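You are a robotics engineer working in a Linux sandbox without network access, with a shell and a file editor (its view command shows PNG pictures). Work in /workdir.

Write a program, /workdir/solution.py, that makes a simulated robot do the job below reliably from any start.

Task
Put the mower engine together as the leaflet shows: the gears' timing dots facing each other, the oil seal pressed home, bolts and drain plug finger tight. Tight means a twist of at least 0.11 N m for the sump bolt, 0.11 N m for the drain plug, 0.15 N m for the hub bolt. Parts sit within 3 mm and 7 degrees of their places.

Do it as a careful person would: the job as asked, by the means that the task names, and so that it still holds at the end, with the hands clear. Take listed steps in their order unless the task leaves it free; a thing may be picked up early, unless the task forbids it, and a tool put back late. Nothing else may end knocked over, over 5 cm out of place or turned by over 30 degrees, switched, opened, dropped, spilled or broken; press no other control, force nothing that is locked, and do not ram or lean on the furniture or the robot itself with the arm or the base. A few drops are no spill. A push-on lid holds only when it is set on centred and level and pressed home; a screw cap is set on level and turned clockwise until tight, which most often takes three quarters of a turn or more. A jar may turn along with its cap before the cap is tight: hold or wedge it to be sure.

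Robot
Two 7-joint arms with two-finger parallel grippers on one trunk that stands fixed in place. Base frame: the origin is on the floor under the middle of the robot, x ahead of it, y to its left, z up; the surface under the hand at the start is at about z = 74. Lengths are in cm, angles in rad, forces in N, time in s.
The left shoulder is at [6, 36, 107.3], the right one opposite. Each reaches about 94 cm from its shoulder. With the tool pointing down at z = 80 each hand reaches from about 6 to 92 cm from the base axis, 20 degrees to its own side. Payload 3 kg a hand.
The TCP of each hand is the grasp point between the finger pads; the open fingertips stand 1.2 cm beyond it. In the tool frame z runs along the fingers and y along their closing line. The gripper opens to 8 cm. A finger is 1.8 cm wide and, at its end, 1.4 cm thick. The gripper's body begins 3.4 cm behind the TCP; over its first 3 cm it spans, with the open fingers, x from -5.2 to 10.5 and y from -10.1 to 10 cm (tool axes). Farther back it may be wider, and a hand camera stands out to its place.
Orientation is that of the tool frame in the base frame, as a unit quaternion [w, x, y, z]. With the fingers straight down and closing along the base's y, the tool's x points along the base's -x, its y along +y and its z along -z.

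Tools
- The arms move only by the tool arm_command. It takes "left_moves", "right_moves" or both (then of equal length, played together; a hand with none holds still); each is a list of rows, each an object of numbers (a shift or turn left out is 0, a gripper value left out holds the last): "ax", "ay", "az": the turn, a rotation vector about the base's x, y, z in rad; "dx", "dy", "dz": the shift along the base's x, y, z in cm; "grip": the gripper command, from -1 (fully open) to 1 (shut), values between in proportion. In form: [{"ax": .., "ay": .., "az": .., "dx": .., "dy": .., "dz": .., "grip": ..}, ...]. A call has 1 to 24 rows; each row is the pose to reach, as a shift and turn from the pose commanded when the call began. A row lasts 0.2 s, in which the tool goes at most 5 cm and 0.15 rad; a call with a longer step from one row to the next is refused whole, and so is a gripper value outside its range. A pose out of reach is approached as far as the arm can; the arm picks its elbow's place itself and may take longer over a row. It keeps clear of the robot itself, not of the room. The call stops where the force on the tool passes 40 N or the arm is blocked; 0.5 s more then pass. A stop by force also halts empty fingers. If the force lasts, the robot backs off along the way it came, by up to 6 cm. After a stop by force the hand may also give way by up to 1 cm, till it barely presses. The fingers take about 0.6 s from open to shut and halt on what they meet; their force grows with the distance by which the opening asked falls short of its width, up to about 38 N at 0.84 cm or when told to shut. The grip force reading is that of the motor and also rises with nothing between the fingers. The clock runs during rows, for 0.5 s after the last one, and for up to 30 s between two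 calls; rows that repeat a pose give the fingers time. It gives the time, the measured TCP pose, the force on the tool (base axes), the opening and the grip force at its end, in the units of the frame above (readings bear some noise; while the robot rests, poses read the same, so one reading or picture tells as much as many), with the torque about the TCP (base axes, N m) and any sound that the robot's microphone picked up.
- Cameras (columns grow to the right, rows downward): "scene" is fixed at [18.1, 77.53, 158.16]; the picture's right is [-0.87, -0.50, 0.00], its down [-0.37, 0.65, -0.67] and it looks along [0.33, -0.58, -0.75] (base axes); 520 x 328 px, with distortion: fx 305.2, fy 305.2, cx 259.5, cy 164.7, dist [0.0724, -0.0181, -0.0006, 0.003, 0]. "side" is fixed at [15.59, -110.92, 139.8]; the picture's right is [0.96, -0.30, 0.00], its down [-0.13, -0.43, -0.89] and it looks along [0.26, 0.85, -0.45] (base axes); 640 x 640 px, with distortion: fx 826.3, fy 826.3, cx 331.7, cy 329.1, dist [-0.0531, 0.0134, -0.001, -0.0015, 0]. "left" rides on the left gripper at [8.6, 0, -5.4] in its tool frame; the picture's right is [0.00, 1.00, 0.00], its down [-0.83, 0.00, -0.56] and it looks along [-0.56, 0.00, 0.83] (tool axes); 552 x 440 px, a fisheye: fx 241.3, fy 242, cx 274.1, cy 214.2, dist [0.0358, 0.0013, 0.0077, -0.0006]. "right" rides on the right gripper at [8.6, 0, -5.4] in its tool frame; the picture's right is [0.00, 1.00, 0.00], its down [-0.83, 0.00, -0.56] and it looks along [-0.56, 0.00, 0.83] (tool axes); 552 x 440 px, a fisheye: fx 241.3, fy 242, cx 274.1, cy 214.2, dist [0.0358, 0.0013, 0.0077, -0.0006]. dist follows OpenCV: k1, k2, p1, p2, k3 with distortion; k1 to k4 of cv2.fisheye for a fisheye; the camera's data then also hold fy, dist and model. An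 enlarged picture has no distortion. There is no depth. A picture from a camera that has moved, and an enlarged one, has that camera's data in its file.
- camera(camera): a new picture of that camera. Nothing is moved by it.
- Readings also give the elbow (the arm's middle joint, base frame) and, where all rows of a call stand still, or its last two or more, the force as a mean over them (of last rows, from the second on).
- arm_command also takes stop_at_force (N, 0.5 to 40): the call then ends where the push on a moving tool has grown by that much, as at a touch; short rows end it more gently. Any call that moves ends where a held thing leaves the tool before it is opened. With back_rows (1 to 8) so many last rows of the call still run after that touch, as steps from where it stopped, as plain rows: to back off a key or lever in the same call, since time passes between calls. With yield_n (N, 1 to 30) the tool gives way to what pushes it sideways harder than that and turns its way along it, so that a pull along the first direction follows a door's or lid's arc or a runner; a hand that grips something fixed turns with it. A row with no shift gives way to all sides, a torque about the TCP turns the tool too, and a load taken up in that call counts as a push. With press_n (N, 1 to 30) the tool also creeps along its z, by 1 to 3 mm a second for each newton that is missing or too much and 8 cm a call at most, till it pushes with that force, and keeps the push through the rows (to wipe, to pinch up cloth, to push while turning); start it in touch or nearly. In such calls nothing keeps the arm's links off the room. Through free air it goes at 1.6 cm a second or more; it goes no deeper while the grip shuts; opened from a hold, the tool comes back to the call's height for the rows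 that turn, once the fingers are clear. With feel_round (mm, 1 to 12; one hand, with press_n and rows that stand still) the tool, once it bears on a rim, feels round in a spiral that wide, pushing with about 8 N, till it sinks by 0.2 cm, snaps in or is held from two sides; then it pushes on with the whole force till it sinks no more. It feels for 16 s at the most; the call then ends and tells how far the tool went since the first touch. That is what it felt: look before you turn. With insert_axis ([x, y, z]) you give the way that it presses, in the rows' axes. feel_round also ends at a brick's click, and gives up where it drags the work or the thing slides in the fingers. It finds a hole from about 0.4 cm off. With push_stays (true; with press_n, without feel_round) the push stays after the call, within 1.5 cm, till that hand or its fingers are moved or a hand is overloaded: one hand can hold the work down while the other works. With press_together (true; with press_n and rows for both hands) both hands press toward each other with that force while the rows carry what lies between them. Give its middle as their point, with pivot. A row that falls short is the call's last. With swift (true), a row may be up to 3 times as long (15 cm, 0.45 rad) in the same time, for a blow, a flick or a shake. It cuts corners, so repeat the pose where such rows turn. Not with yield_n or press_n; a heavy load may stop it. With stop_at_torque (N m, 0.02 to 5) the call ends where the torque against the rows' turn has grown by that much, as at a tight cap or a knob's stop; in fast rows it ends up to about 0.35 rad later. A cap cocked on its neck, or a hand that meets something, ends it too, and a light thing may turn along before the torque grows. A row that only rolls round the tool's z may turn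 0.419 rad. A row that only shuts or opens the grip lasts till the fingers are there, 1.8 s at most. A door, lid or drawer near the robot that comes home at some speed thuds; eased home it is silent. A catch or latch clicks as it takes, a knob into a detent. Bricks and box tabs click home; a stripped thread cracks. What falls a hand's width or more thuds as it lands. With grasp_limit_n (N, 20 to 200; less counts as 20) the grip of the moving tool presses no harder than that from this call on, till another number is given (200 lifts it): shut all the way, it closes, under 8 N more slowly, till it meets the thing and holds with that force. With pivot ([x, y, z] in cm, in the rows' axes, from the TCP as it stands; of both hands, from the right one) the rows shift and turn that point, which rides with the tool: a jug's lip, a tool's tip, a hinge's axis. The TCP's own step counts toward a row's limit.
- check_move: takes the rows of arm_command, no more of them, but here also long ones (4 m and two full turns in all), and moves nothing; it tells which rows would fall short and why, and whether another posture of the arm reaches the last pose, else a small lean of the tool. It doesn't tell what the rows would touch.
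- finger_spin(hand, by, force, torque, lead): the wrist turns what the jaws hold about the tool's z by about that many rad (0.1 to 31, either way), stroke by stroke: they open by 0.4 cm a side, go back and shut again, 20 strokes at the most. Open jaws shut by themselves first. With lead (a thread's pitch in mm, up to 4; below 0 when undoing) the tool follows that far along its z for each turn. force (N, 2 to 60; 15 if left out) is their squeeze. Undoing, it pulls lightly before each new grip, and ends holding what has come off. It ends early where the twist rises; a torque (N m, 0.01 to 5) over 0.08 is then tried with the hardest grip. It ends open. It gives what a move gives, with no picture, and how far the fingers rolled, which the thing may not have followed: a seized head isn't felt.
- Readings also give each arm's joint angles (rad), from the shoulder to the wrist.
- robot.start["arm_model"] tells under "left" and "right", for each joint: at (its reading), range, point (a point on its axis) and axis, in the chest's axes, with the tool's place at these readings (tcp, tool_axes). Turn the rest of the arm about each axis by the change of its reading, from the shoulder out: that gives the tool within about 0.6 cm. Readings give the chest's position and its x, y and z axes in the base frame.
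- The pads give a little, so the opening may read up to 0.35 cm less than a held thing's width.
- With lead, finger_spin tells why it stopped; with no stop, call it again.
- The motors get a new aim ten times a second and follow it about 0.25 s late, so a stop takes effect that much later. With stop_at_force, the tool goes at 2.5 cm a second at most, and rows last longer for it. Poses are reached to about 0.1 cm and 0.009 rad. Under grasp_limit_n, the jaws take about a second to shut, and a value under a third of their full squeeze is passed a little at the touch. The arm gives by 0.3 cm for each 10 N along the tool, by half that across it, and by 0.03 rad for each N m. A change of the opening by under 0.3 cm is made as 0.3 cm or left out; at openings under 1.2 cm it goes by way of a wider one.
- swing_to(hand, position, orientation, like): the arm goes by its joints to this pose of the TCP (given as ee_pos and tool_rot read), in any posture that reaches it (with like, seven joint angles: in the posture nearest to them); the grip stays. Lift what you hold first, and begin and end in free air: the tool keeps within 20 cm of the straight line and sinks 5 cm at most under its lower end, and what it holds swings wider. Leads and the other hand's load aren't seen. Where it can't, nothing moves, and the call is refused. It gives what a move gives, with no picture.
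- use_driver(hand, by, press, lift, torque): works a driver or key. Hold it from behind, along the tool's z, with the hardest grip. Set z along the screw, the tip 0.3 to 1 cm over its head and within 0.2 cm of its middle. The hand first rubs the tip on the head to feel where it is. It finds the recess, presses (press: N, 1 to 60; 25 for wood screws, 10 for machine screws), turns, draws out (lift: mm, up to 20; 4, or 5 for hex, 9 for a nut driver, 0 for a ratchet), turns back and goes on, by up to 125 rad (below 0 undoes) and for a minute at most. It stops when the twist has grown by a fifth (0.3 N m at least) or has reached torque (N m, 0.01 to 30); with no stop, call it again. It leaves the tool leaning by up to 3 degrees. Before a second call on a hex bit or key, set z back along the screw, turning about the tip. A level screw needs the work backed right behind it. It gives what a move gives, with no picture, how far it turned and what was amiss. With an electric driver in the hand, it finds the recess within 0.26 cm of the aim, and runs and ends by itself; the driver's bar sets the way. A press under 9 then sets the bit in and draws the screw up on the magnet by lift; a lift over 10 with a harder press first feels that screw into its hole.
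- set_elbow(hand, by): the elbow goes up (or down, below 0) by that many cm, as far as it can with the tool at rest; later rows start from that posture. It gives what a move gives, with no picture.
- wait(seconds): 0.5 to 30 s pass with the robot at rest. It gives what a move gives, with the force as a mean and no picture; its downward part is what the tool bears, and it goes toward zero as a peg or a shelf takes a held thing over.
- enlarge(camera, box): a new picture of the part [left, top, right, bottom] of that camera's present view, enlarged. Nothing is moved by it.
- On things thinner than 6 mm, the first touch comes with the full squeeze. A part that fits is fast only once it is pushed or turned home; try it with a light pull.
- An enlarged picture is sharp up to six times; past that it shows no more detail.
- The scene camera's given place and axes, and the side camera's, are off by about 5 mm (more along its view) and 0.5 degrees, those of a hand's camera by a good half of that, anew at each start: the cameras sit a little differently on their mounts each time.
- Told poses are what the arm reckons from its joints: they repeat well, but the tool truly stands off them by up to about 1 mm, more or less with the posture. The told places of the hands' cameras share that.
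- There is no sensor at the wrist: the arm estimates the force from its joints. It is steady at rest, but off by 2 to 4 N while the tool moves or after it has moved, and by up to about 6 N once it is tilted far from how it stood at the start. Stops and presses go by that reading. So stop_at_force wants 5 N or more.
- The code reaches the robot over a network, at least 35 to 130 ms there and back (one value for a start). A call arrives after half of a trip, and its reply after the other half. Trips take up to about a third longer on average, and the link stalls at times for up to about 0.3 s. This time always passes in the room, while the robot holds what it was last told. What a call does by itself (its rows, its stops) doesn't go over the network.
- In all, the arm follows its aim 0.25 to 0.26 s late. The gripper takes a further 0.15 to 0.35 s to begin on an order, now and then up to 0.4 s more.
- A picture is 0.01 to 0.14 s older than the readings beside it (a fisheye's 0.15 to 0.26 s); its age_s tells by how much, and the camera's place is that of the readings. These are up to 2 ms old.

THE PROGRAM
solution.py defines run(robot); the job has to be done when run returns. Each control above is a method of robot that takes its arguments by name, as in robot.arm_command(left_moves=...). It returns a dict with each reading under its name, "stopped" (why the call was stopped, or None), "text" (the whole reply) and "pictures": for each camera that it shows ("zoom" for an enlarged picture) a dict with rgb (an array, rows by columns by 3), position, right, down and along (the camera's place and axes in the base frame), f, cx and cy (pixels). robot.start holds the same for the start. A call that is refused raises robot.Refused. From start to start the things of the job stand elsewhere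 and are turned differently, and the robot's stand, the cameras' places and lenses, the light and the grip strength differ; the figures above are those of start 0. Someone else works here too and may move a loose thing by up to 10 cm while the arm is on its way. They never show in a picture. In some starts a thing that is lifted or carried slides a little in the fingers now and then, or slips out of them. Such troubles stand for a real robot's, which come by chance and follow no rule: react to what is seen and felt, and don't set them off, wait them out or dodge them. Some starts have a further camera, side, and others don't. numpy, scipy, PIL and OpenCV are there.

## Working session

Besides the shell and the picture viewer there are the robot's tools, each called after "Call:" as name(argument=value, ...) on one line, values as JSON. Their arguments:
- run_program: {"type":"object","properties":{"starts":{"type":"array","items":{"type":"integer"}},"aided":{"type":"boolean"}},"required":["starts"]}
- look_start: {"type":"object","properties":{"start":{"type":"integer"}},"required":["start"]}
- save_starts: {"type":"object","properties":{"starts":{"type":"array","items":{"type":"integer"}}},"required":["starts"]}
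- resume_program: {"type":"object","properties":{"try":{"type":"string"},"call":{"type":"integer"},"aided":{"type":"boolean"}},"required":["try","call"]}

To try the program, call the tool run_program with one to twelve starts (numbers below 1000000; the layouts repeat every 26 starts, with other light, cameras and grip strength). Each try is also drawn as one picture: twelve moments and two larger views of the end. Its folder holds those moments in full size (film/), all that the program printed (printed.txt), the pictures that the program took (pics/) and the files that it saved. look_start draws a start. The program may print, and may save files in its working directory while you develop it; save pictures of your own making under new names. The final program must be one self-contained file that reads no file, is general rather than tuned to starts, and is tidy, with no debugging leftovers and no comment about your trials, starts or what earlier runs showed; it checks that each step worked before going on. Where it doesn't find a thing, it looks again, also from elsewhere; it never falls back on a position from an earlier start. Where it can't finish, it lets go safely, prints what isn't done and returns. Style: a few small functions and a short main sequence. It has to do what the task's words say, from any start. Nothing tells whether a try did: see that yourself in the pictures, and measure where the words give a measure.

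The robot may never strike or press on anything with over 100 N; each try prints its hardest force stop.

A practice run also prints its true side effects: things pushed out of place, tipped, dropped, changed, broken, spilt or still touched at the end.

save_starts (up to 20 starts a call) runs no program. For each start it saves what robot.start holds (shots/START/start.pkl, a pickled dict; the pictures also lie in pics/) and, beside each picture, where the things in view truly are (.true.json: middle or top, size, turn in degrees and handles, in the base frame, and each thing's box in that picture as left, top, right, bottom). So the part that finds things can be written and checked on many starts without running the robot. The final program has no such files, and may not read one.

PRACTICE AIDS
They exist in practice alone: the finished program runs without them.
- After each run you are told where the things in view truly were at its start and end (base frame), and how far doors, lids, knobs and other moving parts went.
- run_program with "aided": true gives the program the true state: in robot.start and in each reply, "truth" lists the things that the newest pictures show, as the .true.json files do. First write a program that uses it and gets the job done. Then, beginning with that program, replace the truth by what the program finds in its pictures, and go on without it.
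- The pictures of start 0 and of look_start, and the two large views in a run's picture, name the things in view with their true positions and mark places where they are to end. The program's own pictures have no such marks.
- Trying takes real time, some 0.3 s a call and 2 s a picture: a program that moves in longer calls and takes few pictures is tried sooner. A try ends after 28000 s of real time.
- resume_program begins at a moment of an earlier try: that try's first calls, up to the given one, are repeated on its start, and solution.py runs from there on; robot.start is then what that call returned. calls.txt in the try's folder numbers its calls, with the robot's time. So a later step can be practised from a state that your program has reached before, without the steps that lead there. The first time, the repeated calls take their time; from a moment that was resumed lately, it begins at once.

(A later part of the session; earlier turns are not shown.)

```bash
cd /workdir && cat src/d_arms.py src/e_planning.py
```

```text
# ----------------------------------------------------------------------------------------- arms

DOWN = pose(axes=np.diag([-1., 1., -1.]))


class Trouble(Exception):
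    """A step went wrong; the text says how."""


class Arm:
    """The kinematics of one arm, for many postures at once."""

    def __init__(self, start, name):
        model, chest = start['arm_model'][name], pose(start['chest position'], np.array(start['chest axes']).T)
        self.zero, self.range = np.array(model['at']), np.array(model['range'])
        self.points, self.axes = carry(chest, model['point']), unit(np.array(model['axis']) @ chest[:3, :3].T)
        self.tool = chest @ pose(model['tcp'], np.array(model['tool_axes']).T)
        self.shoulder = self.points[0]

    def forward(self, joints):
        frames = np.tile(np.eye(4), (len(joints), 1, 1))
        points, axes = np.zeros((2, len(joints), 7, 3))
        for k in range(7):
            axes[:, k] = frames[:, :3, :3] @ self.axes[k]
            points[:, k] = frames[:, :3, :3] @ self.points[k] + frames[:, :3, 3]
            frames[:, :3, 3] -= points[:, k]
            frames[:, :3] = turn(axes[:, k] * (joints[:, k] - self.zero[k])[:, None]) @ frames[:, :3]
            frames[:, :3, 3] += points[:, k]
        return frames @ self.tool, points, axes

    def solve(self, goals, joints, rounds=30):
        """Postures for the goals from the given ones, and their strain (inf where none is found)."""
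        low, high = (self.range + [.1, -.1]).T
        for step in range(rounds + 1):
            tools, points, axes = self.forward(joints)
            error = np.c_[(goals[:, :3, 3] - tools[:, :3, 3]) / 30,
                          Rotation.from_matrix(goals[:, :3, :3] @ tools[:, :3, :3].mT).as_rotvec()]
            pinch = np.maximum(0, low + .4 - joints) - np.maximum(0, joints - high + .4)
            if step == rounds:
                strain = 4 * (pinch ** 2).sum(1) + .3 * joints[:, 2] ** 2 + .1 * joints[:, 4] ** 2
                return joints, np.where((norm(error, axis=1) < .004) & (joints[:, 3] > .55), strain, np.inf)
            rates = np.concatenate([np.cross(axes, tools[:, None, :3, 3] - points) / 30, axes], 2).mT
            ease = (pinch - joints * [0, 0, .15, 0, .05, 0, 0]) * (step < rounds - 8)
            rest = error - (rates @ ease[..., None])[..., 0]
            change = ease + (rates.mT @ np.linalg.solve(rates @ rates.mT + 1e-3 * np.eye(6), rest[..., None]))[..., 0]
            joints = np.clip(joints + change / np.maximum(1, 2.5 * abs(change).max(1, keepdims=True)), low, high)

    def postures(self, goals):
        """The easiest posture for each goal, and its strain."""
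        seeds = np.tile([0, .3, 0, 1.7, 0, 1.2, 0], (3, len(goals), 1))
        seeds[..., 0] = np.arctan2(*(goals[:, 1::-1, 3] - self.shoulder[1::-1]).T) * self.axes[0, 2]
        seeds[..., 6] = np.array([-2.7, -.8, 1.1])[:, None]
        joints, strain = self.solve(np.tile(goals, (3, 1, 1)), seeds.reshape(-1, 7))
        best = strain.reshape(3, -1).argmin(0) * len(goals) + np.arange(len(goals))
        return joints[best], strain[best]

    def balls(self, joints):
        """Centres of balls of about 5.5 cm radius that fill the forearm and the wrist."""
        _, points, axes = self.forward(joints)
        elbow, wrist, across = points[:, 3], points[:, 4], axes[:, 5]
        return np.stack([wrist + share * (elbow - wrist) + side * across
                         for share in (0, .2, .4) for side in (-7, 0, 7)], 1)


class Hand:
    """One arm with its gripper and camera."""

    def __init__(self, robot, name, readings):
        self.robot, self.name, self.readings = robot, name, readings
        self.arm, self.mount = Arm(robot.start, name), np.zeros(6)
        self.lens = {key: value for key, value in robot.start['pictures'][name].items() if key != 'rgb'}
        self.size = np.array(robot.start['pictures'][name]['rgb'].shape[1::-1])
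        self.camera, self.aim = inv(self.tool) @ View(self.lens, self.mount).told, self.tool

    def call(self, control, **arguments):
        reply = getattr(self.robot, control)(**arguments)
        self.readings.update(reply)
        return reply

    def reading(self, name):
        return np.array(self.readings[f'{self.name}_{name}'])

    @property
    def tool(self):
        return pose(self.reading('ee_pos'), Rotation.from_quat(np.roll(self.reading('tool_rot'), -1)).as_matrix())

    @property
    def opening(self):
        return float(self.reading('opening'))

    def note_aim(self, aim, reply):
        """Keep track of the commanded pose; after a stop it is the measured one."""
        near = norm((aim - self.tool)[:3, 3]) < .3 and norm(rotation_between(aim, self.tool)) < .03
        self.aim = aim if near and not reply['stopped'] else self.tool
        return not reply['stopped']

    def send(self, steps, grip=None, **options):
        """Play rows of shift and turn; returns whether nothing stopped them."""
        rows = [dict(zip(('dx', 'dy', 'dz', 'ax', 'ay', 'az'), map(float, step))) for step in steps]
        if grip is not None:
            rows = [{**row, 'grip': float(np.clip(1 - grip / 4, -1, 1))} for row in rows]
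        reply = self.call('arm_command', **{self.name + '_moves': rows}, **options)
        aim = shifted(turned(self.aim, steps[-1][3:], self.aim[:3, 3]), steps[-1][:3])
        return self.note_aim(self.tool if 'press_n' in options else aim, reply)

    def grip(self, opening, **options):
        self.send(np.zeros((2, 6)), opening, **options)

    def move(self, goal, guard=None, stride=3., **options):
        """Go straight to a pose; a guard stops at that force. Returns whether nothing stopped it."""
        way = np.r_[goal[:3, 3] - self.aim[:3, 3], rotation_between(self.aim, goal)]
        count = math.ceil(max(norm(way[:3]) / stride, norm(way[3:]) / .12, 1))
        if guard:
            options['stop_at_force'] = guard
        for done in range(0, count, 22):
            shares = np.minimum(np.arange(1, min(22, count - done) + 3), min(22, count - done)) / count
            if not self.send(shares[:, None] * way, **options):
                return False
        return True

    def creep(self, goal, guard=10., stride=1.):
        """A guarded move that goes on as long as it gains ground. Returns the distance still to go."""
        left = math.inf
        for _ in range(6):
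            free = self.move(goal, guard, stride)
            before, left = left, norm(goal[:3, 3] - self.tool[:3, 3])
            if free or left < .05 or left > before - .08:
                break
        return left

    def press(self, force, rows=12):
        """Push straight down, giving way to the sides; the push stays on afterwards."""
        self.send(np.zeros((rows, 6)), press_n=force, yield_n=2, insert_axis=[0, 0, -1])

    def swing(self, goal, joints):
        turn_to = np.roll(Rotation.from_matrix(goal[:3, :3]).as_quat(), 1)
        reply = self.call('swing_to', hand=self.name, position=goal[:3, 3].tolist(), orientation=turn_to.tolist(),
                          like=joints.tolist())
        return self.note_aim(goal, reply)

    def view_from(self, tool):
        """What the camera would see from a pose of the tool; it has no picture."""
        camera = tool @ self.camera
        axes = dict(zip(('right', 'down', 'along', 'position'), camera[:3].T))
        return View({**self.lens, **axes}, self.mount, [(Model(HAND_BODY + fingers(self.opening)), tool)])

    def look(self, points):
        """An enlarged picture that takes in the points."""
        aim = self.view_from(self.tool)
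        pixels = aim.pixels(points)
        pixels = np.clip(pixels, 20, (self.size[0] - 20, self.lens['cy'] + 135))
        half = np.clip(np.ptp(pixels, axis=0).max() / 2, 46, 170)
        middle = np.clip((pixels.min(0) + pixels.max(0)) / 2, half, self.size - half)
        frame = np.r_[middle - half, middle + half].astype(int).tolist()
        return View(self.robot.enlarge(camera=self.name, box=frame)['pictures']['zoom'], self.mount, aim.screens)


# ------------------------------------------------------------------------------------- planning

CRUISE = 34
Fit = collections.namedtuple('Fit', 'seats mouth tips width drop spins grip_at', defaults=(24, (0, 0)))
FITS = {  # where a part sits and first meets the engine; how it is gripped, and how far it may slide down by itself
    'crank gear': Fit([(0, 0, 7)], 18.15, 1.28, 3.1, 6, 1),
    'camshaft': Fit([(*CAM, 2.4)], 4.1, 6.2, 1.44, .3, 1),
    'strainer': Fit([(*STRAINER, 5.8)], 7.22, 1.9, 2, .3),
    'governor gear': Fit([(*GOVERNOR, 7)], 10, 1.3, 1.6, .6, 16),
    'washer': Fit([(0, 0, 9.2)], 18.15, .05, 3.8, 6),
    'spool': Fit([(*GOVERNOR, 9.05)], 10, .45, 1.3, .4),
    'dowel': Fit([(*at, 6.8) for at in DOWEL_HOLES], 8, 1.45, 1, .2),
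    'gasket': Fit([(0, 0, 8)], 9.2, -.3, .87, .8, 1),
    'cover': Fit([(0, 0, 8.12)], 16.6, 3.5, 4.36, .3, 1),
    'sump bolt': Fit([(*at, 8) for at in BOLT_HOLES], 11.1, 4.45, 1.3, 1.5),
    'drain plug': Fit([(*DRAIN, 11.2)], 11.6, 1.45, 1.7, .2, 6),
    'seal': Fit([(0, 0, 13.5)], 18.15, .2, 3.38, 1),
    'pulley': Fit([(0, 0, 13.9)], 18.15, .6, 4.8, 1),
    'hub': Fit([(0, 0, 15.7)], 18.15, 1.9, 5.2, .3),
    'hub bolt': Fit([(0, 0, 18)], 18.9, 2.55, 1.55, .4),
}
GASKET_GRIPS = [(-7.92, 3.4, 0.), (5.05, 2.5, rad(7))]
Plan = collections.namedtuple('Plan', 'cost hand grasp seat fetch_joints seat_joints')


class Thing:
    """A part, a fixture or an unknown obstacle, and where it is."""

    def __init__(self, kind, frame, model=None):
        self.kind, self.frame, self.model = kind, frame, model or MODELS[kind]
        self.seated = False

    @property
    def place(self):
        return self.frame[:3, 3]

    @property
    def lying(self):
        return tilt_of(self.frame) > .6

    def blocks(self):
        """Upright prisms from the floor up that cover the thing."""
        lean = math.sin(tilt_of(self.frame))
        for prism in self.model.prisms:
            ends = carry(self.frame, [(x, y, z) for x, y, _ in prism.circles for z in (prism.low, prism.high)])
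            radii = np.repeat(prism.circles[:, 2], 2) + .1 * isinstance(prism, Gear)
            circles = np.c_[ends[:, :2], radii][::1 if lean > .1 else 2]
            yield Prism(circles, 0, (ends[:, 2] + lean * radii).max(), None if lean > .1 else prism.wall)

    def corners(self, margin):
        """Points round the thing, to aim a picture at."""
        middles = carry(self.frame, [(x, y, z) for prism in self.model.prisms for x, y, _ in prism.circles
                                     for z in (prism.low, prism.high)])
        radii = np.array([r for prism in self.model.prisms for r in prism.circles[:, 2] for _ in range(2)])
        ways = np.r_[np.eye(3), -np.eye(3)] @ self.frame[:3, :3].T
        reach = radii[:, None] * [1, 1, 0, 1, 1, 0] + margin
        return (middles[:, None] + reach[..., None] * ways).reshape(-1, 3)


@functools.cache
def hand_skin(opening):
    """Points on the hand, each with the room that it needs."""
    pads = Model(fingers(opening)).skin(.35)
    return np.r_[np.c_[pads, np.where(pads[:, 2] > -1, .03, .12)], np.c_[BODY_SKIN, np.full(len(BODY_SKIN), .3)]]


def sides(blocks, points, reach):
    """For each block near the points: the block, which points, and their level distance from it."""
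    low, high = points.min(0) - reach, points.max(0) + reach
    for block in blocks:
        if block.high > low[2] and (abs(np.clip(block.middle, low[:2], high[:2]) - block.middle) < block.radius).all():
            near = np.flatnonzero(points[:, 2] < block.high + reach)
            near = near[(abs(points[near, :2] - block.middle) < block.radius + reach).all(1)]
            side = block.beside(points[near])
            yield block, near, np.maximum(side, -side - block.wall) if block.wall else side


def crowding(blocks, points, room):
    """A cost for each set of points: it grows as they near the blocks, and is inf where one lacks its room."""
    count, size = points.shape[:2]
    points, cost = points.reshape(-1, 3), np.zeros(count)
    for block, near, side in sides(blocks, points, 2 + room.max()):
        above, gaps = points[near, 2] - block.high, np.full(count, 9.)
        np.minimum.at(gaps, near // size, np.hypot(np.maximum(side, 0), np.maximum(above, 0)) - room[near % size])
        cost += np.where(gaps < 0, np.inf, np.exp(-abs(gaps) / .4))
    return cost


def lift_needed(blocks, points, room):
    """How far each set of points has to rise for every point to have its room above the blocks."""
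    count, size = points.shape[:2]
    points, lift = points.reshape(-1, 3), np.zeros(count)
    for block, near, side in sides(blocks, points, room.max()):
        need = room[near % size]
        np.maximum.at(lift, near // size, (side < need) * (block.high + need - points[near, 2]))
    return lift


def spread(tools, points):
    return points[:, :3] @ tools[:, :3, :3].mT + tools[:, None, :3, 3]


def raised(frames, lifts):
    frames = frames.copy()
    frames[..., 2, 3] += lifts
    return frames


def spins(count):
    return np.array([flat(0, 0, 0, k * 2 * math.pi / count) for k in range(count)])


def upright_grasp(tips, tilt):
    """The tool over the z axis, leaning about its closing line, with its lowest corner at a height."""
    low, aside = 1.2 * math.cos(tilt) + .9 * abs(math.sin(tilt)), 1.2 * abs(math.sin(tilt)) - .9 * math.cos(tilt)
    return pose((math.copysign(max(aside, 0), tilt), 0, tips + low), turn(tilt * Y)) @ DOWN


def grasp_families(thing, floor):
    """Sets of tool poses in the thing's frame, each with a cost; those of one set differ only by a spin."""
    fit = FITS[thing.kind]
    if thing.lying:
        along = flat(0, 0, 0, heading(thing.frame[:3, 2]))
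        face = carry(thing.frame, (0, 0, fit.tips))
        for lean, flip in itertools.product(np.radians([50, 40, 30, 15, 0]), spins(2)):
            back = .9 * math.cos(lean) + 1.2 * math.sin(lean)
            tool = along @ pose((back, 0, 0), turn(lean * Y)) @ flip @ DOWN
            height = max(floor + .08, face[2] - 1.2) + 1.2 * math.cos(lean) + .9 * math.sin(lean)
            yield (inv(thing.frame) @ shifted(tool, (*face[:2], height)))[None], 2 * abs(lean - .7)
        return
    for tilt in np.radians([0, 15, -15, 30, -30, 40, -40, 50, -50]):
        grasp = upright_grasp(fit.tips, tilt)
        if thing.kind == 'gasket':
            yield np.array([flat(x, y, 0, yaw + side) @ grasp for x, y, yaw in GASKET_GRIPS
                            for side in (-math.pi / 2, math.pi / 2)]), 2 * abs(tilt)
        else:
            yield spins(6 if thing.kind == 'drain plug' else 24) @ grasp, 2 * abs(tilt)


class Scene:
    """What is known of the bench, and the hands that work on it."""

    def __init__(self, hands, bench):
        self.hands, self.bench, self.level = hands, bench, bench[2, 3]
        self.case = Thing('case', bench, CASE)
        self.things = [self.case, Thing('racks', bench, RACKS)]

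    def blocks(self, but=None):
        top = box(-200, 200, -200, 200, 0, self.level)
        return [top, *(block for thing in self.things if thing is not but for block in thing.blocks())]

    def screens(self, but=None):
        return [(thing.model, thing.frame) for thing in self.things if thing is not but]

    def floor(self, point):
        """The height of what a loose thing at this point rests on."""
        return self.level + PLATE.high * (PLATE.beside(carry(inv(self.bench), point)) < .3)

    def reach(self, hand, tools, costs, blocks):
        """Adds the arm's strain to the costs of tool poses; gives the postures at cruising height too."""
        costs, joints, open_ones = costs.copy(), np.zeros((len(tools), 7)), np.flatnonzero(np.isfinite(costs))
        if len(open_ones):
            tools = tools[open_ones]
            low, strain = hand.arm.postures(tools)
            joints[open_ones], above = hand.arm.solve(raised(tools, self.level + CRUISE - tools[:, 2, 3]), low)
            balls = hand.arm.balls(low)
            costs[open_ones] += strain + above + crowding(blocks, balls, np.full(balls.shape[1], 6.))
        return costs, joints

    def releases(self, kind, tools, blocks):
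        """The lowest free tool poses above these, and their costs."""
        fit = FITS[kind]
        skin = hand_skin(fit.width + .5)
        lifts = lift_needed(blocks, spread(tools, skin), skin[:, 3] + .1)
        tools = raised(tools, lifts)
        cost = crowding(blocks, spread(tools, skin), skin[:, 3]) + .3 * lifts
        return tools, np.where(lifts > fit.drop, np.inf, cost)

    def plan(self, thing, seat, hands=None):
        """The best way for one hand to bring a thing to a seat, or None."""
        fit, before, after = FITS[thing.kind], self.blocks(), self.blocks(thing)
        skin, best = hand_skin(fit.width + .9), Plan(np.inf, *[None] * 5)
        for grasps, base in grasp_families(thing, self.floor(thing.place)):
            tools = thing.frame @ grasps
            crowd = base + crowding(after if thing.lying else before, spread(tools, skin), skin[:, 3])
            for hand in hands or self.hands:
                fetch, joints = self.reach(hand, tools, crowd, before)
                some = np.flatnonzero(fetch < best.cost) if fit.spins == 1 else np.repeat(fetch.argmin(), fit.spins)
                if fetch.min() < best.cost:
                    ends, cost = self.releases(thing.kind, seat @ spins(fit.spins) @ grasps[some], after)
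                    cost, end_joints = self.reach(hand, ends, cost + fetch[some], after)
                    k = cost.argmin()
                    if cost[k] < best.cost:
                        grasp = grasps[some[k]]
                        best = Plan(cost[k], hand, grasp, ends[k] @ inv(grasp), joints[some[k]], end_joints[k])
        return best if best.hand else None
```

```bash
cd /workdir && cat src/f_handling.py dev/prelude.py dev/x1.py dev/build.py dev/lib.py dev/log.sh dev/fits.py
```

```text
# ------------------------------------------------------------------------------------- handling

def rise(scene, hand):
    gap = scene.level + CRUISE - hand.tool[2, 3]
    if gap > 1:
        lifts = np.minimum([.4, 1, 2, 3.5, 6, *range(9, int(gap) + 8, 4)], gap)
        hand.send(np.outer(lifts[:np.argmax(lifts) + 1], [0, 0, 1, 0, 0, 0]))


def park(scene, hand):
    goal = pose((30, math.copysign(62, hand.arm.shoulder[1]), scene.level + CRUISE + 4)) @ DOWN
    if norm(goal[:3, 3] - hand.tool[:3, 3]) > 3:
        rise(scene, hand)
        hand.swing(goal, hand.arm.postures(goal[None])[0][0])


def fly(scene, hand, tool, joints):
    """Bring a hand to cruising height above a pose; the other hand makes room first."""
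    rise(scene, hand)
    for other in scene.hands:
        if other is not hand:
            park(scene, other)
    hand.swing(raised(tool, scene.level + CRUISE - tool[2, 3]), joints)


def lower(scene, hand, goal, opening=None, last=0.):
    """Down to a pose: briskly through free air, guarded near things and over the last stretch."""
    skin = hand_skin(round(hand.opening, 1))
    brisk = max(last, scene.level + 11 - goal[2, 3], lift_needed(scene.blocks(), spread(goal[None], skin), skin[:, 3] + 2)[0])
    if hand.tool[2, 3] > goal[2, 3] + brisk + 1:
        hand.move(raised(goal, brisk), stride=4, grip=opening)
    elif opening:
        hand.grip(opening)
    if norm(goal[:3, 3] - hand.tool[:3, 3]) > .15 and hand.creep(goal) > .3:
        raise Trouble('the hand met something on its way down')


def grid(*ranges):
    return np.array(list(itertools.product(*ranges)), float)


def locate(scene, thing, views, span=1.):
    """Fit a resting thing to the pictures, within span of where it was thought to be."""
    screens, centre = scene.screens(thing), (0, 0, thing.model.height / 2)
    keyed, middle = thing.lying or FITS[thing.kind].spins < 24, carry(thing.frame, centre)
    sweep = min(.3, span / thing.model.radius / 4 * (1 + 2 * thing.lying))
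    frames = [turned(thing.frame, angle * Z, middle) for angle in (np.linspace(-sweep, sweep, 7) if keyed else [0])]
    steps = np.linspace(-span, span, 21)
    shifts = grid(steps, steps, [0])
    scores = search(thing.model, views, frames, shifts, span / 10, screens) - .03 * norm(shifts, axis=1) / span
    k, j = np.unravel_index(scores.argmax(), scores.shape)
    frame = shifted(frames[k], shifts[j])
    slack = (.2, .2, .1, 0, .05, .05) if thing.lying else (.2, .2, .05, 0, 0, .03 * keyed)
    axes = turn(heading(frame[:3, 2]) * Z) if thing.lying else np.eye(3)
    frame, share = refine(thing.model, views, frame, slack, max(.12, span / 6), screens, axes, centre)
    if share < .35:
        raise Trouble(f'the {thing.kind} is not where it was')
    thing.frame = frame


def pick(scene, thing, plan):
    hand, fit, views = plan.hand, FITS[thing.kind], []
    fly(scene, hand, thing.frame @ plan.grasp, plan.fetch_joints)
    for height, opening, span in ((11, 8, 1.2), (3.5, None, .3)):
        lower(scene, hand, raised(thing.frame @ plan.grasp, height), opening)
        views.append(hand.look(thing.corners(span + .4)))
        locate(scene, thing, views, span)
    hand.grip(fit.width + .9)
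    if hand.creep(thing.frame @ plan.grasp, stride=.5) > .25:
        raise Trouble(f'the fingers did not get down round the {thing.kind}')
    hand.grip(0, grasp_limit_n=20 if thing.kind in ('gasket', 'seal') else 200)
    if not fit.width - .45 < hand.opening < fit.width + .35:
        raise Trouble(f'the fingers missed the {thing.kind}')
    grasp = inv(thing.frame) @ hand.tool
    scene.things.remove(thing)
    return grasp


def ferry(scene, hand, thing, grasp, goal, joints):
    """Carry the held thing to above a tool pose, as low as the things on the way allow."""
    start, end = hand.reading('joint angles'), hand.arm.solve(goal[None], joints[None])[0][0]
    legs = math.ceil(max(norm(goal[:3, 3] - hand.tool[:3, 3]) / 9, abs(end - start).max() / .5))
    postures = np.linspace(start, end, 6 * legs + 1)
    tools = hand.arm.forward(postures)[0]
    tools[0], tools[-1] = hand.aim, goal
    tools[:-1, 2, 3] = hand.aim[2, 3]
    points = np.r_[hand_skin(round(hand.opening, 1))[:, :3], carry(inv(grasp), thing.model.skin(.8))]
    lifts = lift_needed(scene.blocks(), spread(tools, points), np.full(len(points), 1.8))
    heights = np.maximum.accumulate(tools[:, 2, 3] + lifts)[[*range(6, len(tools), 6), -1]]
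    tools = raised(tools[::6], heights - tools[::6, 2, 3])
    postures = hand.arm.solve(tools, postures[::6])[0]
    if not (hand.move(tools[0], stride=1) and all(map(hand.swing, tools[1:], postures[1:]))):
        raise Trouble(f'the {thing.kind} slipped out')


def regard(scene, hand, thing, grasp):
    """Look at the held thing; returns the tool's true pose in the thing's frame."""
    thing.frame, model = hand.tool @ inv(grasp), thing.model
    view, screens, centre = hand.look(thing.corners(.8)), scene.screens(), grasp[:3, 3]
    views = [view.reddened() if thing.kind == 'gasket' else view]
    side, up = hand.tool[:3, 1], thing.frame[:3, 2]
    axes = np.c_[unit(np.cross(side, up)), side, up]
    spin = .05 * (FITS[thing.kind].spins < 24)

    def loose(frame, handicap):
        frame, share = refine(model, views, frame, (.2, .06, .2, .05, .08, spin), .4 + model.radius / 20, screens, axes, centre)
        return share - handicap, frame

    fits = [refine(model, views, thing.frame, (.12, .06, .04, 0, 0, spin), .25, screens, axes, centre)[::-1],
            loose(thing.frame, .06)]
    if max(fit[0] for fit in fits) < .7:
        turns = grid([0], np.linspace(-.3, .3, 9), np.linspace(-.18, .18, 9) if model.radius > 5 else [0]) @ axes.T
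        frames = [turned(thing.frame, vector, hand.tool[:3, 3]) for vector in turns]
        shifts = grid(np.linspace(-.6, .6, 9), [0], np.linspace(-1.2, .3, 11)) @ axes.T
        scores = search(model, views, frames, shifts, .15 + model.radius / 50, screens) - .05 * norm(shifts, axis=1)
        k, j = np.unravel_index(scores.argmax(), scores.shape)
        fits.append(loose(shifted(frames[k], shifts[j]), .1))
    share, thing.frame = max(fits, key=lambda fit: fit[0])
    if share < .3:
        raise Trouble(f'the {thing.kind} is not seen in the hand')
    return inv(thing.frame) @ hand.tool


def sight_case(scene, hand, near, held=()):
    """How far from its known place this hand sees the engine, round a point."""
    view = hand.look(near + 5 * grid((-1, 1), (-1, 1), (0,)))
    target = next((thing for thing in scene.things if thing.kind == 'cover' and thing.seated), scene.case)
    screens = scene.screens(target) + [(thing.model, thing.frame) for thing in held]
    frame, share = refine(target.model, [view], target.frame, (.1, .1, .06, 0, 0, 0), .2, screens)
    return (frame[:3, 3] - target.place) * (share > .3)


def bring(scene, thing, plan, grasp):
    """Carry the held thing over its seat and line it up; returns the tool's pose with the thing at its lowest."""
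    hand, mouth = plan.hand, scene.level + FITS[thing.kind].mouth
    gap = max(0, mouth - plan.seat[2, 3]) + .8
    ferry(scene, hand, thing, grasp, raised(plan.seat @ grasp, gap), plan.seat_joints)
    lower(scene, hand, raised(plan.seat @ grasp, gap), last=2)
    grasp = regard(scene, hand, thing, grasp)
    offset = sight_case(scene, hand, (*plan.seat[:2, 3], min(mouth, scene.level + 11)), [thing])
    goal = shifted(plan.seat, offset) @ grasp
    hand.move(raised(goal, gap - .4), stride=.5)
    return goal


# ===================================================================================== DEV ONLY
import pickle, time, os, sys, traceback
np.set_printoptions(precision=3, suppress=True, linewidth=200)
def _show(T): return f'{T[:3,3]-_S["origin"]} yaw {np.degrees(heading(T[:3,0])):.1f} axis {T[:3,2]}'
_S = dict(origin=np.zeros(3), n=0, k=0, fits=[], verbose=True)
class Logged:
    def __init__(s, robot, start=None):
        s._r, s.Refused, s.start = robot, robot.Refused, start or robot.start
    def __getattr__(s, name):
        f = getattr(s._r, name)
        def call(**kw):
            try: r = f(**kw)
            except s.Refused as e:
                print('   REFUSED', name, {k: v for k, v in kw.items() if not k.endswith('moves')}, e); raise
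            _S['n'] += 1; _S['last'] = r
            if name in ('enlarge', 'camera'):
                if r.get('truth'): _S['truth'] = r['truth']
                for p in r['pictures'].values(): p['call'] = _S['n']
                return r
            h = kw.get('hand') or ('left' if 'left_moves' in kw else 'right')
            notes = [l for l in r['text'].split('\n') if not l.startswith(('left_', 'right_', 't:', 'chest', 'stops so')) and 'joints allow' not in l]
            if name == 'check_move': print('   check', notes); return r
            if _S['verbose'] or notes:
                R = Rotation.from_quat(np.roll(r[h + '_tool_rot'], -1)).as_matrix()
                rows = kw.get(h + '_moves'); opt = {k: v for k, v in kw.items() if not k.endswith('moves') and k not in ('hand', 'position', 'orientation', 'like')}
                ask = '' if not rows else f'{len(rows)}x' + str([round(rows[-1].get(k, 0), 2) for k in ('dx', 'dy', 'dz', 'ax', 'ay', 'az')]) + (f' g{4-4*rows[-1]["grip"]:.1f}' if 'grip' in rows[-1] else '')
                jd = f' dq {np.abs(np.array(kw["like"])-r[h+"_joint angles"]).max():.2f} q {r[h+"_joint angles"]}' if 'like' in kw else ''
                print(f'   {_S["n"]} t{r["t"]:.0f} {name[:5]} {h[0]} {ask} {opt or ""} -> {np.round(np.array(r[h+"_ee_pos"])-_S["origin"],2).tolist()} side {np.degrees(heading(R[:,0])):.0f} tilt {np.degrees(np.arccos(min(1,-R[2,2]))):.1f} F{r[h+"_wrist_force"]} M{r[h+"_ft_torque"]} o{r[h+"_opening"]} g{r[h+"_grasp_force"]}{jd}', *[n[:260] for n in notes])
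            return r
        return call
def _name(model):
    return next((k for k, m in MODELS.items() if m is model), 'case' if model is CASE else 'other')
def _overlay(view, model, T, screens):
    im = np.ascontiguousarray((255 * (view.rgb / 255.) ** .7).astype('u1'))
    P, n, _ = view.model_edges(model, T, screens)
    if len(P):
        px = view.pixels(P); sc = view.scale(T[:3, 3]); off, ok = view.match(px, n, max(2, .05 * sc))
        for u, o, f in zip(px, off, ok):
            cv2.circle(im, (int(u[0] * 16), int(u[1] * 16)), 14, (0, 255, 0) if f and abs(o) < max(1, .025 * sc) else (255, 0, 255), -1, cv2.LINE_AA, 4)
    return im
_refine = refine
def refine(model, views, frame, slack, reach=.3, screens=(), *a, **k):
    T, share = _refine(model, views, frame, slack, reach, screens, *a, **k)
    if _S.get('quiet'): return T, share
    _S['k'] += 1; tag = f'fit_{_S["n"]:04d}_{_S["k"]:03d}_{_name(model).replace(" ", "")}'
    print(f'  {tag} share {share:.2f} at {_show(T)} moved {T[:3,3]-frame[:3,3]} turned {np.degrees(rotation_between(frame,T))}')
    cv2.imwrite(tag + '.jpg', _overlay(views[-1], model, T, screens)[..., ::-1], [1, 85])
    return T, share
_look = Hand.look
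def _logged_look(s, *a, **k):
    v = _look(s, *a, **k)
    with open('views.pkl', 'ab') as f: pickle.dump(dict(call=_S['n'], hand=s.name, tool=s.tool, opening=s.opening, mount=s.mount.copy(), lens={k: x for k, x in v.lens.items() if k != 'rgb'}), f)
    return v
Hand.look = _logged_look
def truth(robot, *names):
    r = robot.camera(camera='scene')
    seen = {(t['name'], tuple(t['centre'])): t for t in (r.get('truth') or [])}
    print('  TRUTH', [(t['name'], np.round(np.array(t['centre']) - _S['origin'], 2).tolist(), t['yaw'] + 90, t['tilt']) for t in seen.values() if any(n in t['name'] for n in names)])
def checkpoint(scene, **extra):
    things = [(t.kind, t.frame, t.seated, None if t.kind in MODELS or t.kind in ('case', 'racks') else [(p.circles, p.low, p.high) for p in t.model.prisms]) for t in scene.things]
    pickle.dump(dict(n=_S['n'], bench=scene.bench, things=things, mounts=[h.mount for h in scene.hands], extra=extra), open(f'state_{_S["n"]:04d}.pkl', 'wb'))
    print('CHECKPOINT', _S['n'], extra)
def restore(robot, path, layout):
    st = pickle.load(open(path, 'rb')); _S['n'] = st['n']
    robot = Logged(robot, pickle.load(open(f'/workdir/shots/{layout}/start.pkl', 'rb')))
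    readings = dict(robot.start); hands = [Hand(robot, n, readings) for n in ('left', 'right')]
    for h, m in zip(hands, st['mounts']): h.mount = m
    scene = Scene(hands, st['bench']); _S['origin'] = st['bench'][:3, 3]
    for kind, frame, seated, prisms in st['things'][2:]:
        t = Thing(kind, frame, prisms and Model([Prism(*p) for p in prisms])); t.seated = seated; scene.things.append(t)
    hands[0].call('wait', seconds=.5)
    for h in hands: h.aim = h.tool
    return robot, scene, st['extra']
def vantage(scene, hand, point, side, back, height=CRUISE):
    """camera `back` cm from above the point towards `side`, looking at it"""
    tool = flat(*point[:2], scene.level + height, side + math.pi) @ pose((8.6 - back, 0, 0)) @ DOWN
    return tool
def calibrate0(scene):
    for hand in scene.hands:
        views = []
        mid = carry(scene.bench, (-1, 2, 8))
        for side, back, h in ((180, 16, 34), (90, 12, 26), (-90, 12, 26), (180, 3, 26)):
            tool = vantage(scene, hand, mid, rad(side), back, h)
            j, s = hand.arm.postures(tool[None]); print('vantage', side, s)
            if not np.isfinite(s[0]): continue
            fly(scene, hand, tool, j[0]); hand.move(tool)
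            views.append(hand.look(mid + 10.5 * grid((-1, 1), (-1, 1), (0,))))
        T, share = refine(CASE, views, scene.bench, (.5, .5, .3, 0, 0, .005, .3, .3, .3, .006, .006, .006), .8)
        hand.mount = views[0].mount; print(hand.name, 'mount', hand.mount, T[:3, 3])
        hand.seen = T
    T = flat(*np.mean([h.seen[:3, 3] for h in scene.hands], 0))
    return T
def install0(robot, scene, kind, k=0, yaw=0., name=None):
    fit = FITS[kind]; seat = scene.bench @ flat(*fit.seats[k], yaw)
    print('=====', kind)
    plans = [(scene.plan(t, seat), t) for t in scene.things if t.kind == kind and not t.seated]
    plan, thing = min((p for p in plans if p[0]), key=lambda p: p[0].cost)
    hand = plan.hand
    print('  plan', plan.cost, hand.name, 'drop', plan.seat[2, 3] - seat[2, 3])
    grasp = pick(scene, thing, plan)
    goal = bring(scene, thing, plan, grasp); truth(robot, name or kind)
    left = hand.creep(goal, 10, .25); print('  left', left); truth(robot, name or kind)
    hand.grip(fit.width + .7); hand.move(raised(hand.tool, 2), stride=.5); truth(robot, name or kind)
    thing.frame = raised(plan.seat, seat[2, 3] - plan.seat[2, 3]); thing.seated = True; scene.things.append(thing)
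    v = hand.look(thing.corners(1))
    refine(thing.model, [v], thing.frame, (.05, .05, .5, 0, 0, .05 * (fit.spins < 24)), .4, scene.screens(thing))
    return hand, thing, goal
def press0(robot, scene, hand, thing, name):
    top = carry(thing.frame, (0, 0, thing.model.height))
    tool = pose(top + 1.2 * Z, turn(heading(hand.tool[:3, 0]) * Z + math.pi * Z)) @ DOWN
    hand.move(raised(hand.tool, 1.5)); hand.move(raised(tool, 3), grip=0); hand.grip(0)
    hand.creep(raised(tool, -.3), 8, .2); truth(robot, name)
    for f in (10, 20, 30):
        hand.send(np.zeros((8, 6)), press_n=f); truth(robot, name)
    hand.move(raised(hand.tool, -.8), stride=.1); truth(robot, name)
    hand.move(raised(hand.tool, 3)); hand.grip(4)
    v = hand.look(thing.corners(1))
    refine(thing.model, [v], thing.frame, (.02, .02, .5, 0, 0, 0), .4, scene.screens(thing))
def run(robot):
    robot = Logged(robot); readings = dict(robot.start)
    hands = [Hand(robot, n, readings) for n in ('left', 'right')]
    scene = guess0(hands); _S['origin'] = scene.bench[:3, 3]
    B = calibrate0(scene); scene = guess0(hands, B); _S['origin'] = B[:3, 3]
    checkpoint(scene)
    for kind, k, name in (('crank gear', 0, None), ('camshaft', 0, None), ('strainer', 0, None), ('governor gear', 0, None), ('washer', 0, None), ('spool', 0, None), ('dowel', 0, None), ('dowel', 1, None), ('gasket', 0, None), ('cover', 0, None)):
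        try:
            hand, thing, goal = install0(robot, scene, kind, k, rad(3.9) * (kind == 'governor gear'))
            if kind in ('strainer', 'dowel'): press0(robot, scene, hand, thing, kind)
            rise(scene, hand)
        except (Trouble, robot.Refused) as e:
            print('TROUBLE', e); break
        checkpoint(scene, done=kind)
"""build.py [experiment.py ...]: solution.py = src (+ prelude + experiment files)"""
import sys,glob
s=''.join(open(f).read() for f in sorted(glob.glob('/workdir/src/[a-z]_*.py')))
if len(sys.argv)>1: s+=open('/workdir/dev/prelude.py').read()+''.join('\n'+open('/workdir/dev/'+f).read() for f in sys.argv[1:])
compile(s,'solution.py','exec'); open('/workdir/solution.py','w').write(s); print(len(s.split('\n')),'lines')
"""dev: load all src modules into one namespace + drawing helpers"""
import sys,glob,pickle,re,time
sys.path.insert(0,'/workdir/dev')
for f in sorted(glob.glob('/workdir/src/[a-y]_*.py')):
    exec(compile(open(f).read(),f,'exec'),globals())
from vw import load,mont
np.set_printoptions(precision=3,suppress=True,linewidth=170)
def qpose(s): q=s['q']; return pose(s['p'],Rotation.from_quat([q[1],q[2],q[3],q[0]]).as_matrix())
def overlay(view,items,screens=(),crop=None,size=None):
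    im=view.rgb.copy()
    allp=[]
    k=1 if crop is None else 2
    im=cv2.resize(im,None,fx=k,fy=k,interpolation=cv2.INTER_CUBIC)
    for model,T in items:
        P,n,_=view.model_edges(model,T,screens)
        if not len(P): continue
        px=view.pixels(P); off,ok=view.match(px,n,max(2,.05*view.scale(T[:3,3]))); allp.append(px)
        for u,o,f in zip(px,off,ok):
            u=(u+.5)*k-.5
            cv2.circle(im,(int(u[0]*16),int(u[1]*16)),12,(0,255,0) if f and abs(o)<max(1,.025*view.scale(T[:3,3])) else (255,0,255),-1,cv2.LINE_AA,4)
    if crop is not None and allp:
        p=np.concatenate(allp)*k; c=(p.min(0)+p.max(0))/2; h=(p.max(0)-p.min(0)).max()/2*crop+10
        im=cv2.getRectSubPix(im,(int(2*h),int(2*h)),tuple(map(float,c)))
    return im
def show(T): return f'{T[:3,3]} yaw {np.degrees(heading(T[:3,0])):.2f} axis {T[:3,2]}'
import json
def truths(n):
    T={}
    for f in glob.glob(f'/workdir/shots/{n}/pics/*.true.json'):
        d=json.load(open(f))
        for t in (d if isinstance(d,list) else d['things']): T[(t['name'],tuple(t['centre']))]=t
    return list(T.values())
def true_bench(n):
    g=[t for t in truths(n) if 'gasket' in t['name']][0]['centre']; return flat(g[0]-8.1,g[1]+26.6,74)
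def start(n): return pickle.load(open(f'/workdir/shots/{n}/start.pkl','rb'))
#!/bin/bash
# log.sh RUN [regex] : compact log
sed -E 's/ M\[[^]]*\]//; s/ q \[[^]]*\]//; s/(the commanded pose|\(the readings are from).*//; s/, 0\.0, 0\.0, 0\.0\]/]/; s/-0\.0([],])/0.0\1/g; s/, 0\.0, 0\.0, 0\.0\]/]/; s/the force on the tool changed by as much as was asked/TOUCH/; s/stop_at_force/saf/' /workdir/runs/$1*/printed.txt | grep -E "${2:-.}" | cut -c1-${3:-250}
import sys,glob,re,cv2
sys.path.insert(0,'/workdir/dev')
from vw import mont
d=glob.glob(f'/workdir/runs/{sys.argv[1]}*')[0]
fs=[f for f in sorted(glob.glob(d+'/*.jpg')) if re.search(sys.argv[4],f.split('/')[-1])]
print(len(fs))
mont([cv2.imread(f)[...,::-1] for f in fs[:24]],int(sys.argv[2]),int(sys.argv[3]),gam=1,tags=[f.split('/')[-1][4:-4] for f in fs])
```

Call:
resume_program(try="011_start0", call=187, aided=true)

```text
start 0: the program ran to its end; ended at 411 s after 79 calls; force stops 0; side effects: none; picture: runs/014_start0/film.png
truly, at the start (base frame, cm): crank gear middle [74.5, 35.2, 75.1], turned -44.0 degrees; camshaft middle [45.2, 25.7, 78.0], turned 4.0 degrees; governor gear middle [70.9, 15.2, 75.1], turned 104.0 degrees; governor spool middle [64.6, 13.3, 74.7], turned 79.0 degrees; oil strainer middle [42.7, -25.3, 75.5], turned -86.0 degrees; thrust washer middle [39.5, -18.5, 75.5], turned -90.0 degrees; dowel pin middle [75.2, -19.3, 75.2], turned -74.0 degrees; dowel pin middle [38.4, -10.7, 75.2], turned 82.0 degrees; sump gasket middle [61.1, -23.8, 75.3], turned -90.0 degrees; sump cover middle [46.2, 45.4, 76.6], turned -100.0 degrees; drive pulley middle [73.2, 25.0, 74.9], turned 44.0 degrees; drive hub middle [55.9, 26.7, 75.6], turned -152.0 degrees; oil seal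 middle [70.3, -2.4, 74.4], turned -92.0 degrees; sump bolt middle [35.9, -24.2, 74.6], turned -108.0 degrees; sump bolt middle [35.1, -35.5, 74.6], turned -31.0 degrees; sump bolt middle [40.7, -7.6, 74.7], turned 27.0 degrees
truly, at the end (base frame, cm): crank gear middle [53.0, 2.8, 82.1], turned -90.0 degrees; camshaft middle [53.0, 8.2, 80.4], turned -91.0 degrees; governor gear middle [48.0, 6.9, 82.1], turned 68.0 degrees; governor spool middle [48.0, 6.9, 83.8], turned -161.0 degrees; oil strainer middle [47.6, 0.4, 81.3], turned -26.0 degrees; thrust washer middle [53.0, 2.8, 83.3], turned -49.0 degrees; dowel pin middle [52.1, 13.9, 82.0], turned 45.0 degrees; dowel pin middle [51.0, -3.5, 82.0], turned -11.0 degrees; sump gasket middle [61.3, -24.5, 75.3], turned -83.0 degrees; sump cover middle [46.2, 45.4, 76.6], turned -100.0 degrees; drive pulley middle [73.2, 25.0, 74.9], turned 44.0 degrees; drive hub middle [55.9, 26.7, 75.6], turned -152.0 degrees; oil seal middle [70.3, -2.4, 74.4], turned -92.0 degrees; sump bolt middle [35.9, -24.2, 74.6], turned -108.0 degrees; sump bolt middle [35.1, -35.5, 74.6], turned -31.0 degrees; sump bolt middle [40.7, -7.6, 74.7], turned 27.0 degrees
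 2x[0.0, 0.0, 0.0, 0.0, 0.0, 0.0] g1.7  -> [-0.9, 10.97, 9.31] side -61 tilt 14.4 F[2.1, 0.0, -0.2] M[0.17, 0.27, 0.03] o1.68 g0.1
   253 t390 arm_c r 6x[0.0, 0.0, 2.0, 0.0, 0.0, 0.0]  -> [-0.96, 10.96, 11.32] side -61 tilt 14.4 F[0.3, 1.7, 0.1] M[-0.06, 0.05, -0.11] o1.68 g0.0
  TRUTH [('dowel pin', [-0.89, 11.15, 7.92], 135.0, 0), ('dowel pin', [-1.99, -6.25, 7.92], 79.0, 0)]
  fit_0255_012_dowel share 0.96 at [-0.85  11.057  6.746] yaw 120.0 axis [ 0. -0.  1.] moved [ 0.022  0.007 -0.054] turned [0. 0. 0.]
   256 t392 arm_c r 10x[0.0, 0.0, 22.68, 0.0, 0.0, 0.0]  -> [-0.96, 10.94, 34.02] side -61 tilt 14.4 F[1.8, 0.4, 0.7] M[0.0, 0.2, 0.06] o1.68 g0.0
CHECKPOINT 256 {'done': 'dowel'}
===== gasket
  plan 7.286163071283348 right drop 0.34754063197556206
   257 t396 swing r   -> [14.72, -26.34, 34.06] side -83 tilt 40.0 F[0.1, 1.4, 0.9] M[-0.29, 0.13, -0.27] o1.68 g0.0 dq 0.00 q [0.459, 0.344, -0.08, 1.641, -0.653, 1.407, -1.122]
   258 t398 arm_c r 8x[0.0, 0.0, -20.6, 0.0, 0.0, 0.0] g8.0  -> [14.76, -26.35, 13.37] side -83 tilt 40.0 F[1.4, 1.1, 1.3] M[-0.07, 0.23, -0.33] o7.99 g0.1
  fit_0259_013_gasket share 0.82 at [  9.693 -29.095   1.179] yaw 0.1 axis [0. 0. 1.] moved [-0.016 -0.052 -0.021] turned [0.    0.    0.123]
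   260 t400 arm_c r 3x[-0.02, -0.16, -2.4, -0.0, -0.0, 0.0]  -> [14.74, -26.55, 10.96] side -83 tilt 40.0 F[1.1, 2.2, 0.4] M[-0.37, 0.35, -0.38] o7.99 g0.0
   261 t403 arm_c r 8x[0.0, 0.0, -5.12, 0.0, 0.0, 0.0] {'stop_at_force': 10.0} -> [14.72, -26.51, 5.86] side -83 tilt 40.0 F[1.7, 0.9, 0.9] M[-0.17, 0.39, -0.24] o7.99 g0.0
  fit_0262_014_gasket share 0.69 at [  9.691 -29.08    1.186] yaw 0.2 axis [0. 0. 1.] moved [-0.002 -0.015  0.007] turned [0.    0.    0.161]
   263 t405 arm_c r 2x[0.0, 0.0, 0.0, 0.0, 0.0, 0.0] g1.8  -> [14.73, -26.51, 5.87] side -83 tilt 40.0 F[1.6, 0.8, 0.9] M[-0.16, 0.38, -0.24] o1.75 g0.1
   264 t407 arm_c r 9x[-0.0, 0.02, -3.49, -0.0, 0.0, 0.0] {'stop_at_force': 10.0} -> [14.75, -26.48, 2.38] side -83 tilt 40.0 F[1.6, 1.8, -0.1] M[-0.42, 0.24, -0.33] o1.75 g0.0
   265 t409 arm_c r 2x[0.0, 0.0, 0.0, 0.0, 0.0, 0.0] g0.0 {'grasp_limit_n': 20} -> [14.75, -26.48, 2.39] side -83 tilt 40.0 F[1.4, 1.8, 0.1] M[-0.41, 0.21, -0.32] o0.7 g30.7
   266 t411 arm_c r 7x[0.0, 0.0, 4.76, 0.0, 0.0, 0.0]  -> [14.68, -26.46, 7.15] side -83 tilt 40.0 F[1.0, 2.8, -0.1] M[-0.41, 0.23, -0.35] o0.0 g0.0 stopped in row 7 (right hand): the held thing left the tool; the commanded pose is now the measured one
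TROUBLE the gasket slipped out
```

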